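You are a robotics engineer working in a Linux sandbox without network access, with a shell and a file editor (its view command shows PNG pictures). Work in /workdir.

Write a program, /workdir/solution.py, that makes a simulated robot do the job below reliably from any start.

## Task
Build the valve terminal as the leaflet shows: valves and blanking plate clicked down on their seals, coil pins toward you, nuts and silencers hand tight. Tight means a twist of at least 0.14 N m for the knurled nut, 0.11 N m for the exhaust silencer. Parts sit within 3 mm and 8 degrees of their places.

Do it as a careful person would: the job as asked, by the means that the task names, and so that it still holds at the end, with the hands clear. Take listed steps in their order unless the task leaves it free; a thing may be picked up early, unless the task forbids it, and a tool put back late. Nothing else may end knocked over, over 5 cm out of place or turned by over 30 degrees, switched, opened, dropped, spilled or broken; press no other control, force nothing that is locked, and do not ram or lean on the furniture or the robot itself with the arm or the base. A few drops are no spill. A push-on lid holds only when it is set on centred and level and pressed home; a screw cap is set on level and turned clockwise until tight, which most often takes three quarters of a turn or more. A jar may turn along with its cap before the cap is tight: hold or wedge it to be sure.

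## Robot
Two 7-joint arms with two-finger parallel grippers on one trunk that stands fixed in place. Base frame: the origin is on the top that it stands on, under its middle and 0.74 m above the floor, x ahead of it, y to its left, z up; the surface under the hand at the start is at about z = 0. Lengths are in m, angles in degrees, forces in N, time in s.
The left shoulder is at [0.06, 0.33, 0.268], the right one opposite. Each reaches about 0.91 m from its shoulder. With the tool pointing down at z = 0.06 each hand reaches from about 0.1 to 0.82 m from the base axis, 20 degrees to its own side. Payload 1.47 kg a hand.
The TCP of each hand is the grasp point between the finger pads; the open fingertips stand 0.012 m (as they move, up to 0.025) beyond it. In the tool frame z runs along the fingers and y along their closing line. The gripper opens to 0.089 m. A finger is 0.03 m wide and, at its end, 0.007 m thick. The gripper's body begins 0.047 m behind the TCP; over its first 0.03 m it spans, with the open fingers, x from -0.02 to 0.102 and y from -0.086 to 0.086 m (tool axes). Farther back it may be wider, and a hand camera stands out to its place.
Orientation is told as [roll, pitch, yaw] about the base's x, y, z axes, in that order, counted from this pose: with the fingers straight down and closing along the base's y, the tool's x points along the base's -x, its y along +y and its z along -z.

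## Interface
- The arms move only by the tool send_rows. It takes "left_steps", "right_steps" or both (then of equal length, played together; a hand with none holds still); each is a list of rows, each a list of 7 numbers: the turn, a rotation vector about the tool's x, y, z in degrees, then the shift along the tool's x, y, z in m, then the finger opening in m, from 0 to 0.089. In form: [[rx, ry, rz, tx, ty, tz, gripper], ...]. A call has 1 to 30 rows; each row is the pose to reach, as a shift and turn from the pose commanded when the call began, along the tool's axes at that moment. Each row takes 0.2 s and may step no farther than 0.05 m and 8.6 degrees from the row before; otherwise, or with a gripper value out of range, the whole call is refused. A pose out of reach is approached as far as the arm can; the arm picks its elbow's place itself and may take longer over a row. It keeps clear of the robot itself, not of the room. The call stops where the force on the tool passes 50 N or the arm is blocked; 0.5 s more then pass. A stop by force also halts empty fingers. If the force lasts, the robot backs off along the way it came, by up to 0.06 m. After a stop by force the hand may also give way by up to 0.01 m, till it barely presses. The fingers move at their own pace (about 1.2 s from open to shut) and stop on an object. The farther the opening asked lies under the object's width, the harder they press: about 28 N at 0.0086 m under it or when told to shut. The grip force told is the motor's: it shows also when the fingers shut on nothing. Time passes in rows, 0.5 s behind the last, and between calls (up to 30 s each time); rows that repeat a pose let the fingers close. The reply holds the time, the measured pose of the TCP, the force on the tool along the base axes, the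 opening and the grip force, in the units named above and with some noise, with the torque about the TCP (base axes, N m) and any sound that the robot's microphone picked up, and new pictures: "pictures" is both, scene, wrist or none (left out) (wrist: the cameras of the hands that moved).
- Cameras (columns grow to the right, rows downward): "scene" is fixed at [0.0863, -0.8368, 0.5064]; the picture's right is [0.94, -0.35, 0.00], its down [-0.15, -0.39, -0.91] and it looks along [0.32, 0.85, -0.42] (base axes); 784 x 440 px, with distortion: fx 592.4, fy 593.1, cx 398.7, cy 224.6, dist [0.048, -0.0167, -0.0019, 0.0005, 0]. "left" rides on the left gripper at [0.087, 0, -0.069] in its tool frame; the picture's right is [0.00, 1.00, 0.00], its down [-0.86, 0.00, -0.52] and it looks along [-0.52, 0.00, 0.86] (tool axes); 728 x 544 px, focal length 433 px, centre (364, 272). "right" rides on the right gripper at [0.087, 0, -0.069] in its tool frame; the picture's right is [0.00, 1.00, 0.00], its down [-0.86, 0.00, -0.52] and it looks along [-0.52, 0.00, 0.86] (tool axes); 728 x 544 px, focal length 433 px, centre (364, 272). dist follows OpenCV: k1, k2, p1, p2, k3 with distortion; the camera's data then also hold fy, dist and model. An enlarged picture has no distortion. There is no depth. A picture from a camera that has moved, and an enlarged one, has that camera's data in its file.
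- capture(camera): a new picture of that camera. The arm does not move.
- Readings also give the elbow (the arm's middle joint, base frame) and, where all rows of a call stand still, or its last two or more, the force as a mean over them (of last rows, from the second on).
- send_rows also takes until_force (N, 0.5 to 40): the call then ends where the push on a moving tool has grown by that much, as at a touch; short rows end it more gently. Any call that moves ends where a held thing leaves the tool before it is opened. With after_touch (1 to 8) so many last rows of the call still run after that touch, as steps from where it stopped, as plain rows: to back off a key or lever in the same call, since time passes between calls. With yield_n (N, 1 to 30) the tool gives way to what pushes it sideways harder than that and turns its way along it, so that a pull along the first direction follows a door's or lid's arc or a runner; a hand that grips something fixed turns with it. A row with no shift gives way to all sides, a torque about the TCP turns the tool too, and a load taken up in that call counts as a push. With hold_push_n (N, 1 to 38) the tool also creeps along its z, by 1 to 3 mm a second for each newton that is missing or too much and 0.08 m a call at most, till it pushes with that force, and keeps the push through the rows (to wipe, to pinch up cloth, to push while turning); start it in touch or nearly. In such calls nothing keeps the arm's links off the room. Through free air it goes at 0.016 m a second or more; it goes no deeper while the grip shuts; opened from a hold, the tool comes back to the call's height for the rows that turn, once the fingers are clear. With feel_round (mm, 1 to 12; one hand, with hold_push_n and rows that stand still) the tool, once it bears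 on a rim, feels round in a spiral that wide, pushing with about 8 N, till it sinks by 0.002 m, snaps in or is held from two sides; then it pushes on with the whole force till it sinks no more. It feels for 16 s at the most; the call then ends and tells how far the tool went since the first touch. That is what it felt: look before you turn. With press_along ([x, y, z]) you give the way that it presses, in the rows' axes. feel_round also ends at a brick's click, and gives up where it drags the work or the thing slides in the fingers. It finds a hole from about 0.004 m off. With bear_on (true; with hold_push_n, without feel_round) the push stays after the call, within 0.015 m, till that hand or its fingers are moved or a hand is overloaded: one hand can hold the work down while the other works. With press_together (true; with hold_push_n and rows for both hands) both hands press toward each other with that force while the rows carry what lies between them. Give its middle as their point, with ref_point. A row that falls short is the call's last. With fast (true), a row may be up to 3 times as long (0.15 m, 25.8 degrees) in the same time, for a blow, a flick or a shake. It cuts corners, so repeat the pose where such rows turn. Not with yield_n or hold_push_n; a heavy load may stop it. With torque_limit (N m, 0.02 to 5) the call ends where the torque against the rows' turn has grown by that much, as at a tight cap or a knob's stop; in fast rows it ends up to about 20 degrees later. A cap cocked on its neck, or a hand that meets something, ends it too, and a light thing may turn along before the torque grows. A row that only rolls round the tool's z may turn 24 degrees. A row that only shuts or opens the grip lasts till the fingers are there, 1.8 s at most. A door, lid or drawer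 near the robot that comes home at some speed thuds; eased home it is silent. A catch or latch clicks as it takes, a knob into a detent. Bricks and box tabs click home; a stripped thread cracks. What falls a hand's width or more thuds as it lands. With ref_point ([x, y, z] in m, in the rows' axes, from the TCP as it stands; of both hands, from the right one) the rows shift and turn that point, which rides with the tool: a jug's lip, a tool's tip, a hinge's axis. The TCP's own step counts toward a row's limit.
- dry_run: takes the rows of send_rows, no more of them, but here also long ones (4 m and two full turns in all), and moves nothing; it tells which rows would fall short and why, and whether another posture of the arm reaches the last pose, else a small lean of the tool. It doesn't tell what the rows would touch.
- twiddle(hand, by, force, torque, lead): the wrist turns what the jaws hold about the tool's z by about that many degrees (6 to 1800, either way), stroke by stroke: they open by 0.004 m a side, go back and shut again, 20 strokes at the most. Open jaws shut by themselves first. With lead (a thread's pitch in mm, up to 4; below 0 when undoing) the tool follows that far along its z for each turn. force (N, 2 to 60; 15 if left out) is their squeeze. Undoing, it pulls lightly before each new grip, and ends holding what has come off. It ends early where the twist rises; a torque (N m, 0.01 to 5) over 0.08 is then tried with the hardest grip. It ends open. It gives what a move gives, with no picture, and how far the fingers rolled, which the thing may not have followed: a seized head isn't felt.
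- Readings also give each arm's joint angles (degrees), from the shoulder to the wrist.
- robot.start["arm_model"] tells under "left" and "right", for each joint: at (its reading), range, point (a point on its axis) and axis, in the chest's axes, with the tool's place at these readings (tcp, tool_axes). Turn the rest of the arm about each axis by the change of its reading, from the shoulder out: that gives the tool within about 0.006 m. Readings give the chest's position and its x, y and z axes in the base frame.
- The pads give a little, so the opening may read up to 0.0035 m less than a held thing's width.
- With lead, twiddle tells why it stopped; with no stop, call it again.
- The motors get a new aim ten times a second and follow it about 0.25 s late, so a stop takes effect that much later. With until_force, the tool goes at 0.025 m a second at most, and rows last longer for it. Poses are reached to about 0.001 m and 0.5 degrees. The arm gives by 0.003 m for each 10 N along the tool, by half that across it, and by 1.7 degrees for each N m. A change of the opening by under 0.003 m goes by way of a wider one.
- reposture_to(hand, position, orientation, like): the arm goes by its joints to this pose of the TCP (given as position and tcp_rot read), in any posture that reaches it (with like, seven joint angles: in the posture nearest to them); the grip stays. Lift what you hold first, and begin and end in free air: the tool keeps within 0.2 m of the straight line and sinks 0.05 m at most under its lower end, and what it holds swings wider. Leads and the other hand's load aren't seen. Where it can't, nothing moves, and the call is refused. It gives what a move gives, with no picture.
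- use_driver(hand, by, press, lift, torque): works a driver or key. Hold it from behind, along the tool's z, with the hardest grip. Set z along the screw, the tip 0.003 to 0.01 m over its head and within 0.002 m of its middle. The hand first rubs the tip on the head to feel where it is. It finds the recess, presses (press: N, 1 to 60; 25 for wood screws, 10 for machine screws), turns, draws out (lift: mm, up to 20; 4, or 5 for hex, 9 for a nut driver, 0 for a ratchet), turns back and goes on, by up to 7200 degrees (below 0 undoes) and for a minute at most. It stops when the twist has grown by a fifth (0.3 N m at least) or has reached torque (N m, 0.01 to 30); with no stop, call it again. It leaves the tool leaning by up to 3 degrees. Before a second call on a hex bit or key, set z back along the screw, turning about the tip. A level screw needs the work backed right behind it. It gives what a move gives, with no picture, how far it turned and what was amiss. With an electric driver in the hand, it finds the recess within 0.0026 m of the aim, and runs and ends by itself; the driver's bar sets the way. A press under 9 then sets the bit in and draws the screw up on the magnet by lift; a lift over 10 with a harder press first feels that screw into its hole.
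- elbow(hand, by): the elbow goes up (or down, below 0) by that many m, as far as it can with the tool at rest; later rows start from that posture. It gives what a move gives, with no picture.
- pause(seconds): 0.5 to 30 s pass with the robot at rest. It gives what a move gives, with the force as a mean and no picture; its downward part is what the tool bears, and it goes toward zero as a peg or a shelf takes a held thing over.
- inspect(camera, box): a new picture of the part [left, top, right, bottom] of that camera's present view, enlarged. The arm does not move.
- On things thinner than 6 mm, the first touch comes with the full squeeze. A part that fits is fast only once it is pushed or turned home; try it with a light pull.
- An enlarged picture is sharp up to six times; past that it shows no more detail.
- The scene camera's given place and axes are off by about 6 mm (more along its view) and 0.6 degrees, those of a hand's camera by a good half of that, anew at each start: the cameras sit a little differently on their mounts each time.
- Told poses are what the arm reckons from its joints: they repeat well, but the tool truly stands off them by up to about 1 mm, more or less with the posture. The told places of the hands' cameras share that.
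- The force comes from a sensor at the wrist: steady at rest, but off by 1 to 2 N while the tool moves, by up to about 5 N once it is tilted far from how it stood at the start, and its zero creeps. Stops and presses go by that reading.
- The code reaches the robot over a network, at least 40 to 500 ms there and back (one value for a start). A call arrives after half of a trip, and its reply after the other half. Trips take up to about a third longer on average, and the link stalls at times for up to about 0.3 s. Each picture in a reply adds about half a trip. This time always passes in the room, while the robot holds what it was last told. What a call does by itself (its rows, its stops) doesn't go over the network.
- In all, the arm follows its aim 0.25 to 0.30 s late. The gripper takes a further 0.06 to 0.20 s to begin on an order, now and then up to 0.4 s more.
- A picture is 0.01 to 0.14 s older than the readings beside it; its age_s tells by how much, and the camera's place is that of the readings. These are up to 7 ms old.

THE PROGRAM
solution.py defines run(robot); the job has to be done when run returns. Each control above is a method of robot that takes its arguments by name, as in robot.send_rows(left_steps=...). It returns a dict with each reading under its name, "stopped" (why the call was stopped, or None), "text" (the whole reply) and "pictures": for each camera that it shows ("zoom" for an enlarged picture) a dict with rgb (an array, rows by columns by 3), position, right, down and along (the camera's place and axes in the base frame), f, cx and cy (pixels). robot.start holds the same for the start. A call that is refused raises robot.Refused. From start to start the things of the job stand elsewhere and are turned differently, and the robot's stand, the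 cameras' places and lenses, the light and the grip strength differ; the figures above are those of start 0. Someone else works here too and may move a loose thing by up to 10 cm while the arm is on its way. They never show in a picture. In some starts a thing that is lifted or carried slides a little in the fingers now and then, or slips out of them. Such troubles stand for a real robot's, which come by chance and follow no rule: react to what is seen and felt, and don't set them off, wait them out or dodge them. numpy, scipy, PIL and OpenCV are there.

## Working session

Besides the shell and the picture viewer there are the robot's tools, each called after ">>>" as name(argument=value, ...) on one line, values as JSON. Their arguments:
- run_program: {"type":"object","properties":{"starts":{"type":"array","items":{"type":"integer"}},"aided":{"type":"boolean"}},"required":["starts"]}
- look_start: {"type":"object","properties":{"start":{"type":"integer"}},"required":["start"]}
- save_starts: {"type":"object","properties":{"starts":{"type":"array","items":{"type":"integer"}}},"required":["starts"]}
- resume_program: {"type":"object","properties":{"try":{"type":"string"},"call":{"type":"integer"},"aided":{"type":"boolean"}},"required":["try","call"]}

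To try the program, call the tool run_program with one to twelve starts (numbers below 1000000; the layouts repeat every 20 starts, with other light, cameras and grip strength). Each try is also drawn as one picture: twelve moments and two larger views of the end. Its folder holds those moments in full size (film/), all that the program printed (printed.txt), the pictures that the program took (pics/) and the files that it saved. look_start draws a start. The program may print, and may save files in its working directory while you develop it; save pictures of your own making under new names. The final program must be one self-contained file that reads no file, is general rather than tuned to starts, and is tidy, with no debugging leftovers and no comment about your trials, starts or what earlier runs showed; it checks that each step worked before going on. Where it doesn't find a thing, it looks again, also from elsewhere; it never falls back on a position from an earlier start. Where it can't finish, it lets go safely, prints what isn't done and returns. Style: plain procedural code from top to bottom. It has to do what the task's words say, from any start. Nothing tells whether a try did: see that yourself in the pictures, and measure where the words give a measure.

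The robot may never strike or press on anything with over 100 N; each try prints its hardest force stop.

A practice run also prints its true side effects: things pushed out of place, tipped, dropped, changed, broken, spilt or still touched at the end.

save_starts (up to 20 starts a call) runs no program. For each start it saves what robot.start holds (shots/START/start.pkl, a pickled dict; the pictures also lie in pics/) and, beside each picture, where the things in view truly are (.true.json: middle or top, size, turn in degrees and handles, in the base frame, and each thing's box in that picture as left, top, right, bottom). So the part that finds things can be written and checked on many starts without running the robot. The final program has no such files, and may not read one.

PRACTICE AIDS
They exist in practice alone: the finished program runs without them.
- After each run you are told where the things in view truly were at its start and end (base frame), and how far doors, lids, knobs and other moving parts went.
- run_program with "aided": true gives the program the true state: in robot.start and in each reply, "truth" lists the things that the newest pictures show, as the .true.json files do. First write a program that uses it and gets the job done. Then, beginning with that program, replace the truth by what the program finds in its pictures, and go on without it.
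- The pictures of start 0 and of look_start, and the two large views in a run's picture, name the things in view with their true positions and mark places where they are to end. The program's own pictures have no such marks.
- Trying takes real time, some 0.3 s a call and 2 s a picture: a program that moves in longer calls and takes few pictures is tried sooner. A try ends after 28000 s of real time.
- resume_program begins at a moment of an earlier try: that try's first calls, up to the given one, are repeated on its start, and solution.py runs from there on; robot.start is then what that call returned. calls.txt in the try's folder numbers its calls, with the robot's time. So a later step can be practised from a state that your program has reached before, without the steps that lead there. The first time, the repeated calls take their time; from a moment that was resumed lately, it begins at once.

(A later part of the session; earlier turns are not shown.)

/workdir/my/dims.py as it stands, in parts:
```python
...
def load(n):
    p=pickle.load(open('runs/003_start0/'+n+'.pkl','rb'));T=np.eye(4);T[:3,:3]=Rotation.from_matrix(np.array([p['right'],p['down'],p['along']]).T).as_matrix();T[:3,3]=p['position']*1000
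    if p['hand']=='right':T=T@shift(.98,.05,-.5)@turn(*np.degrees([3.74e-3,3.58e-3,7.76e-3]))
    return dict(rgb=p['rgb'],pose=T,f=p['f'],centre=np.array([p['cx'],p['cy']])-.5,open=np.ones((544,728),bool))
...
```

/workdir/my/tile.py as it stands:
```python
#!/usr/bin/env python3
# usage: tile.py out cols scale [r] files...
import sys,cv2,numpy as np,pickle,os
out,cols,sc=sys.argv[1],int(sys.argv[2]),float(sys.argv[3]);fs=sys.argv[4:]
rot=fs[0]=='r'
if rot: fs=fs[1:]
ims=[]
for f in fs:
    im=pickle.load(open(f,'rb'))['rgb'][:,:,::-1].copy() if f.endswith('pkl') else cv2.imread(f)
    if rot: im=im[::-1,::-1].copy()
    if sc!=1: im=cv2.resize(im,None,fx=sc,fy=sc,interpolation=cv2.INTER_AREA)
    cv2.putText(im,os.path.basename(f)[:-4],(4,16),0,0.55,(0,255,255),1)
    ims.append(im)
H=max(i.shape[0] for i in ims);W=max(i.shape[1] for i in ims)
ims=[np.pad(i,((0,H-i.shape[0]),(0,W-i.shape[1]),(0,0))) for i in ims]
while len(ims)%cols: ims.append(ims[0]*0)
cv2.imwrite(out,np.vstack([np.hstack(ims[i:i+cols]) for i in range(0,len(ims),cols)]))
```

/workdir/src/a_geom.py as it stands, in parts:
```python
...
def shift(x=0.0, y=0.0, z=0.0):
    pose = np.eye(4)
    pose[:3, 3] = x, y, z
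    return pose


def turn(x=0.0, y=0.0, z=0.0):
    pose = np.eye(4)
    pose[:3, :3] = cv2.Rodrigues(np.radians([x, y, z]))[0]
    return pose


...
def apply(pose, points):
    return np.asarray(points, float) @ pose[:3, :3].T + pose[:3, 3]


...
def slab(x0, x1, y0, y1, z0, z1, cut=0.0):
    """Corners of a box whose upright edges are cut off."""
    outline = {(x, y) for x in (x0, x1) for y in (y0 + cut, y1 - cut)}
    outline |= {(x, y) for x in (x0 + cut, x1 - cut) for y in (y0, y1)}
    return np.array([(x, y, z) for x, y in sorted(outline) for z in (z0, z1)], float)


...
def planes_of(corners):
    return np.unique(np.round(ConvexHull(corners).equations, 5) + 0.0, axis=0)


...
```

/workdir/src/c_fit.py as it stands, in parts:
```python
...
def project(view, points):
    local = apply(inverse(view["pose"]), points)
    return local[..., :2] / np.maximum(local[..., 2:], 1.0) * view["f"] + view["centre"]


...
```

View /workdir/my/t.png

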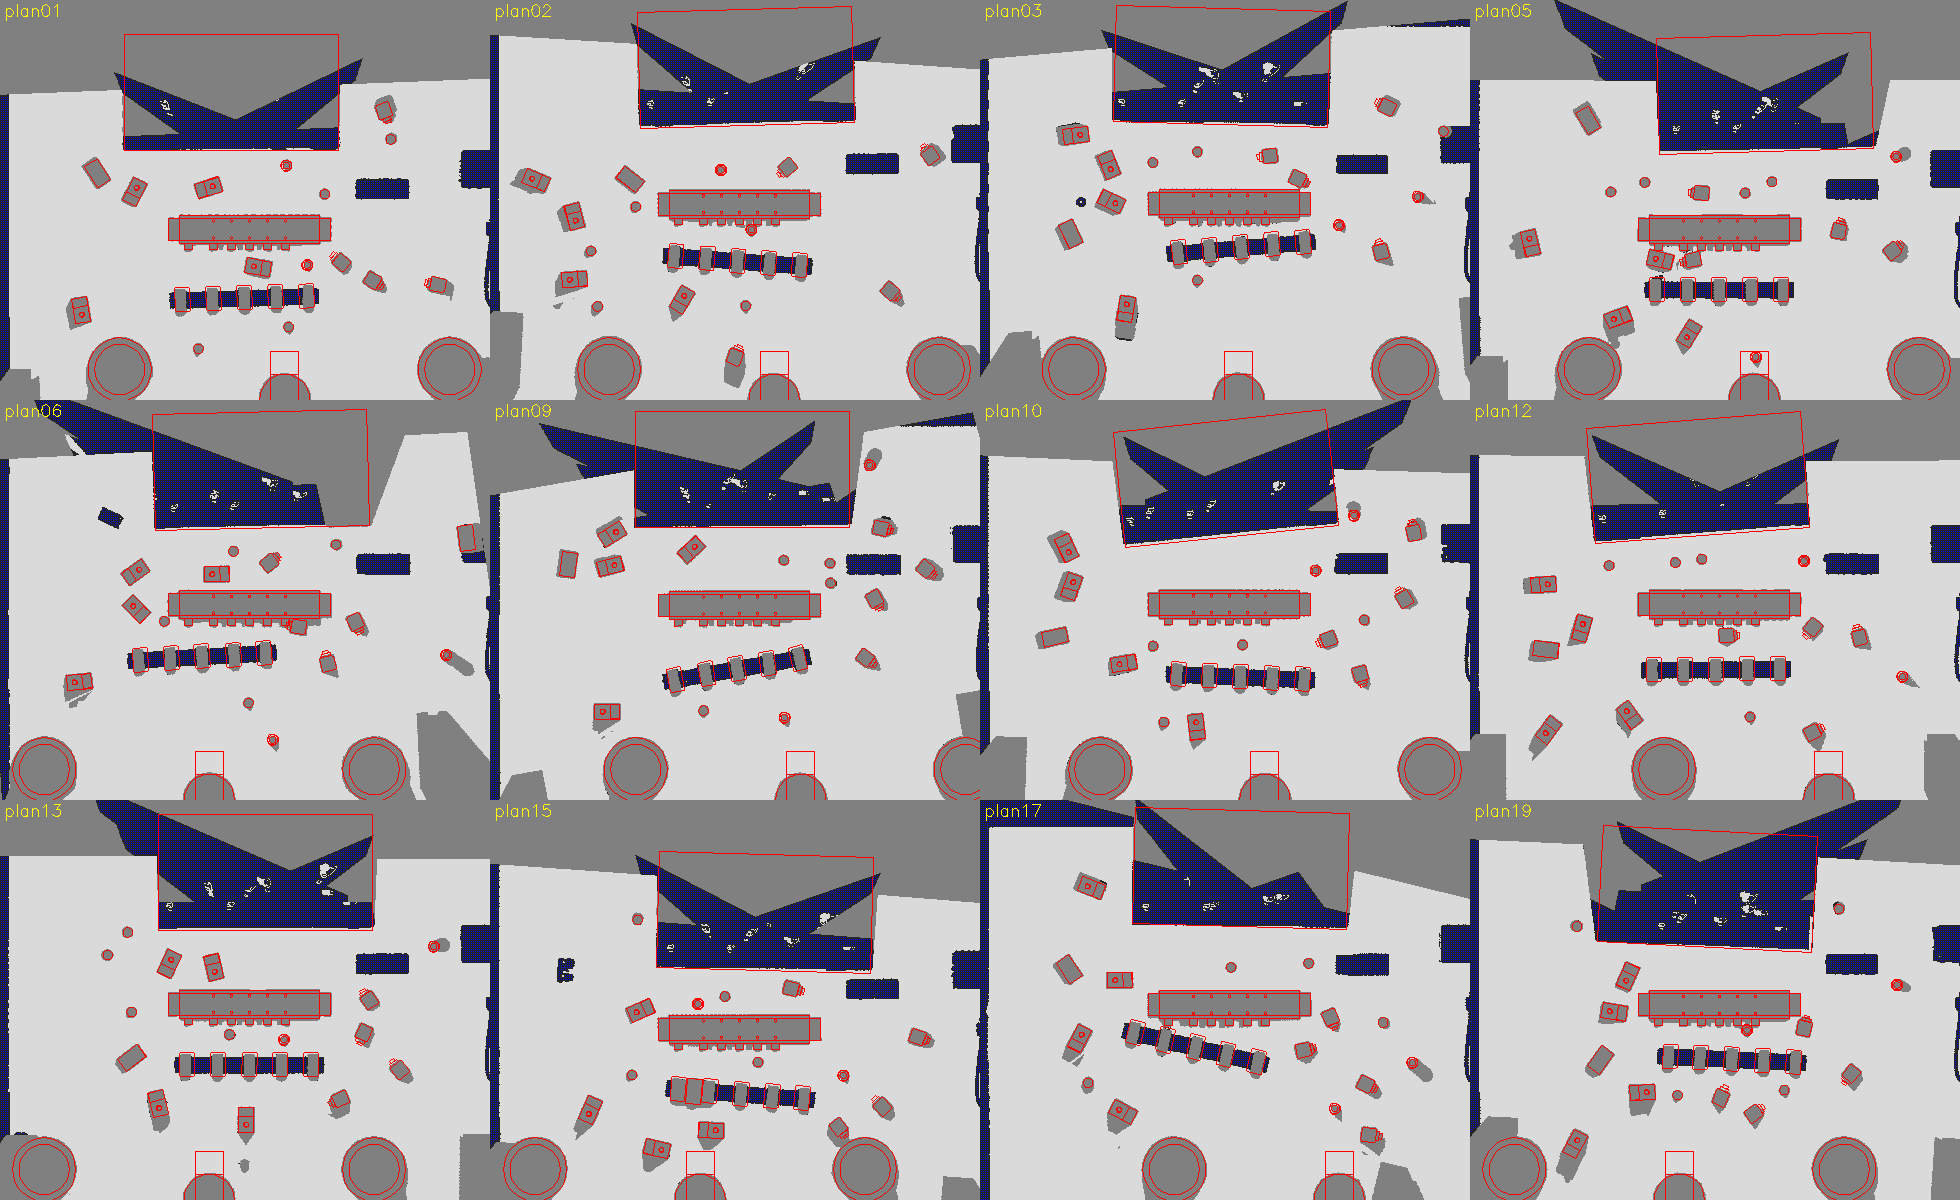

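```bash
cd /workdir && ls runs/004_start0/*.pkl runs/005_start0/*.pkl runs/006_start0/*.pkl | xargs -n1 basename | tr '\n' ' '; python3 - <<'EOF'
import pickle,glob
d=pickle.load(open(sorted(glob.glob('/workdir/runs/004_start0/g*.pkl'))[0],'rb'));print({k:(v if k!='rgb' else v.shape) for k,v in d.items()})
EOF
sed -n '/^def run/,$p' runs/004_start0/solution.py; python3 my/tile.py my/t.png 3 0.8 runs/004_start0/g*.pkl
```

```text
f18.pkl f36.pkl f60.pkl f89.pkl g18.pkl g36.pkl g60.pkl g89.pkl gs.pkl gs1.pkl coil0.pkl coildone.pkl end.pkl nut0.pkl nut1.pkl nut2.pkl nut3.pkl nut4.pkl seal0.pkl seal1.pkl sealdone0.pkl sealdone1.pkl sil0.pkl sil1.pkl sil2.pkl valve0.pkl valve1.pkl valvedone0.pkl valvedone1.pkl valvep0.pkl valvep1.pkl nut0.pkl nut1.pkl nut2.pkl nut3.pkl nutend.pkl sil0.pkl sil1.pkl sil2.pkl silend.pkl {'position': array([0.2995, 0.2424, 0.3617]), 'right': array([ 1.    , -0.0025, -0.0015]), 'down': array([ 7.000e-04, -3.245e-01,  9.458e-01]), 'along': array([-0.0028, -0.9458, -0.3244]), 'f': 865.8, 'cx': 364.0, 'cy': 272.0, 'age_s': 0.027, 'rgb': (544, 728, 3), 'tool': (array([0.3001, 0.1308, 0.3636]), array([[-1.33699910e-03,  9.99998912e-01, -6.23451968e-04],
       [ 7.66043276e-01,  6.23451968e-04, -6.42788698e-01],
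       [-6.42787610e-01, -1.33699910e-03, -7.66043276e-01]])), 'joints': [-20.2, -50.9, 18.1, 140.7, 53.5, 94.8, 82.4], 'box': [182, 136, 546, 408], 'hand': 'left'}
def run(robot):
    init(robot)
    move('right',[0.3,-0.08,0.2],RR(-90+180-360+0.0*0) if 0 else RR(-90))
    move('right',[0.3,-0.08,0.2],RR(-180));move('right',[0.3,-0.08,0.2],RR(-270))
    aim('left',[0.3,-0.08,0.25],0.32,-90+360-180,0) if 0 else None
    move('left',[0.3,0.3,0.3],RR(135));move('left',[0.3,0.3,0.3],RR(270))
    aim('left',[0.3,-0.08,0.25],0.34,270,-40,show=True)
    for g in(0.089,0.06,0.036,0.018):
        move('right',g=g,hold=4);snap('left','g%d'%(g*1000),zbox(2));snap('right','f%d'%(g*1000))
    move('right',R=RR(-180),hold=3);snap('left','gs',zbox(1.5));snap('left','gs1')
    move('left',[0.3,0.4,0.3],RR(200))
    move('right',[0.27,-0.38,0.1],RR(-90))
    for g in(0.089,0.075,0.06,0.048,0.03,0.018,0.0):
        move('right',[0.27,-0.38,0.032],RR(-90),g=g,hold=3,show=True)
        r=move('right',[0.27,-0.38,0.005],step=0.001,until_force=3,show=True)
        brief('right',robot.pause(seconds=0.5))
        move('right',S['right'][0]+[0,0,0.015],hold=3,show=True)
        S['right']=pose('right')
    r=robot.dry_run(right_steps=[[0,0,0,0,0,-0.1,0.05],[0,0,0,0.14,-0.17,-0.1,0.05],[0,0,0,0.14,-0.17,0,0.05]]);print({k:v for k,v in r.items() if k!='truth'})
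    r=robot.dry_run(right_steps=[[0,0,170,0,0,-0.1,0.05],[0,0,300,0,0,-0.1,0.05]]);print({k:v for k,v in r.items() if k!='truth'})
    r=robot.dry_run(right_steps=[[0,0,10,0,0,-0.1,0.05]]);print({k:v for k,v in r.items() if k!='truth'})
```

View /workdir/my/t.png

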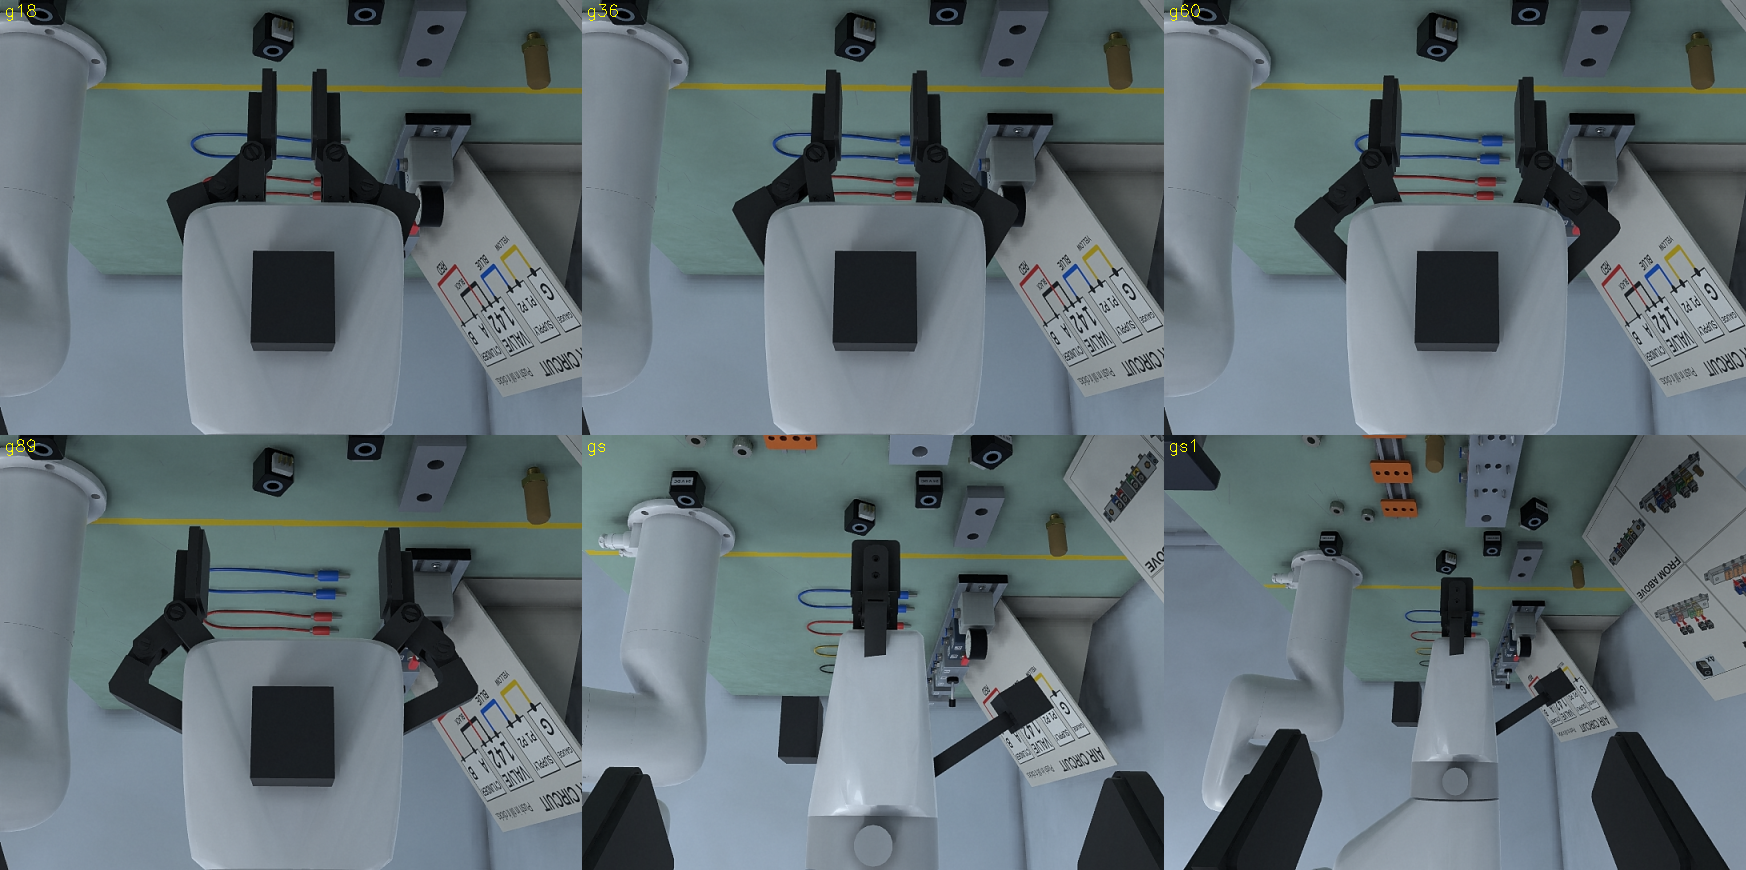

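```bash
cd /workdir && cat >> src/b_models.py <<'EOF'

def tip_reach(width):
    """How far the fingertips stand beyond the TCP: the fingers swing on arcs."""
    return np.sqrt(54.7 ** 2 - (width / 2 - 9) ** 2) - 29.5


def gripper_boxes(width):
    """The hand as boxes in the tool frame: rows of x, y and z ranges. The first four pairs are the fingers."""
    tip, pad = tip_reach(width), width / 2
    finger = [(15, pad, pad + 7, tip - 55, tip), (9, pad, pad + 12.5, tip - 55, tip - 11),
              (15, pad, pad + 17, tip - 65, tip - 42), (8, pad, pad + 32, tip - 70, tip - 50),
              (6, pad, pad + 47, tip - 90, tip - 62)]
    boxes = [[(-x, x), sorted((side * y0, side * y1)), (z0, z1)] for x, y0, y1, z0, z1 in finger for side in (-1, 1)]
    return np.array(boxes + [
        [(-24, 24), (-50, 50), (-80, -45)], [(-38, 38), (-52, 52), (-150, -80)], [(-62, 0), (-20, 20), (-125, -85)],
        [(62, 112), (-24, 24), (-105, -58)], [(0, 90), (-8, 8), (-130, -85)],
        [(-46, 46), (-46, 46), (-280, -150)]], float)


def finger_shape(width):
    solids = [slab(*box.ravel()) for box in gripper_boxes(width)[:8]]
    return {"solids": solids, "planes": [planes_of(corners) for corners in solids]}

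EOF
cat > my/t3.py <<'EOF'
exec(open('/workdir/my/off.py').read())
def pk(f):
    p=pickle.load(open(f,'rb'));T=np.eye(4);T[:3,:3]=Rotation.from_matrix(np.array([p['right'],p['down'],p['along']]).T).as_matrix();T[:3,3]=np.array(p['position'])*1000
    G=np.eye(4);G[:3,:3]=p['tool'][1];G[:3,3]=p['tool'][0]*1000
    return dict(rgb=p['rgb'],pose=T,f=p['f'],centre=np.array([p['cx'],p['cy']])-.5,tool=G)
out=[]
for n,w,yaw in(('g18',18,90),('g89',89,90),('gs',18,180),('f18',18,None),('f60',60,None),('f89',89,None)):
    v=pk(f'runs/004_start0/{n}.pkl');im=(255*(v['rgb'][:,:,::-1]/255)**.6).astype(np.uint8).copy()
    G=v['tool'] if yaw is None else shift(300,-80,200)@turn(z=yaw)@np.diag([-1,1,-1,1.])
    for b in gripper_boxes(w)[:8 if yaw is None else 99]: cv2.polylines(im,[cv2.convexHull(project(v,apply(G,slab(*b.ravel()))).round().astype(np.int32))],True,(0,0,255))
    out.append(im)
cv2.imwrite('my/t.png',cv2.resize(np.vstack([np.hstack(out[:3]),np.hstack(out[3:])]),None,fx=.8,fy=.8,interpolation=cv2.INTER_AREA))
EOF
python3 my/t3.py
```

```text
(no output)
```

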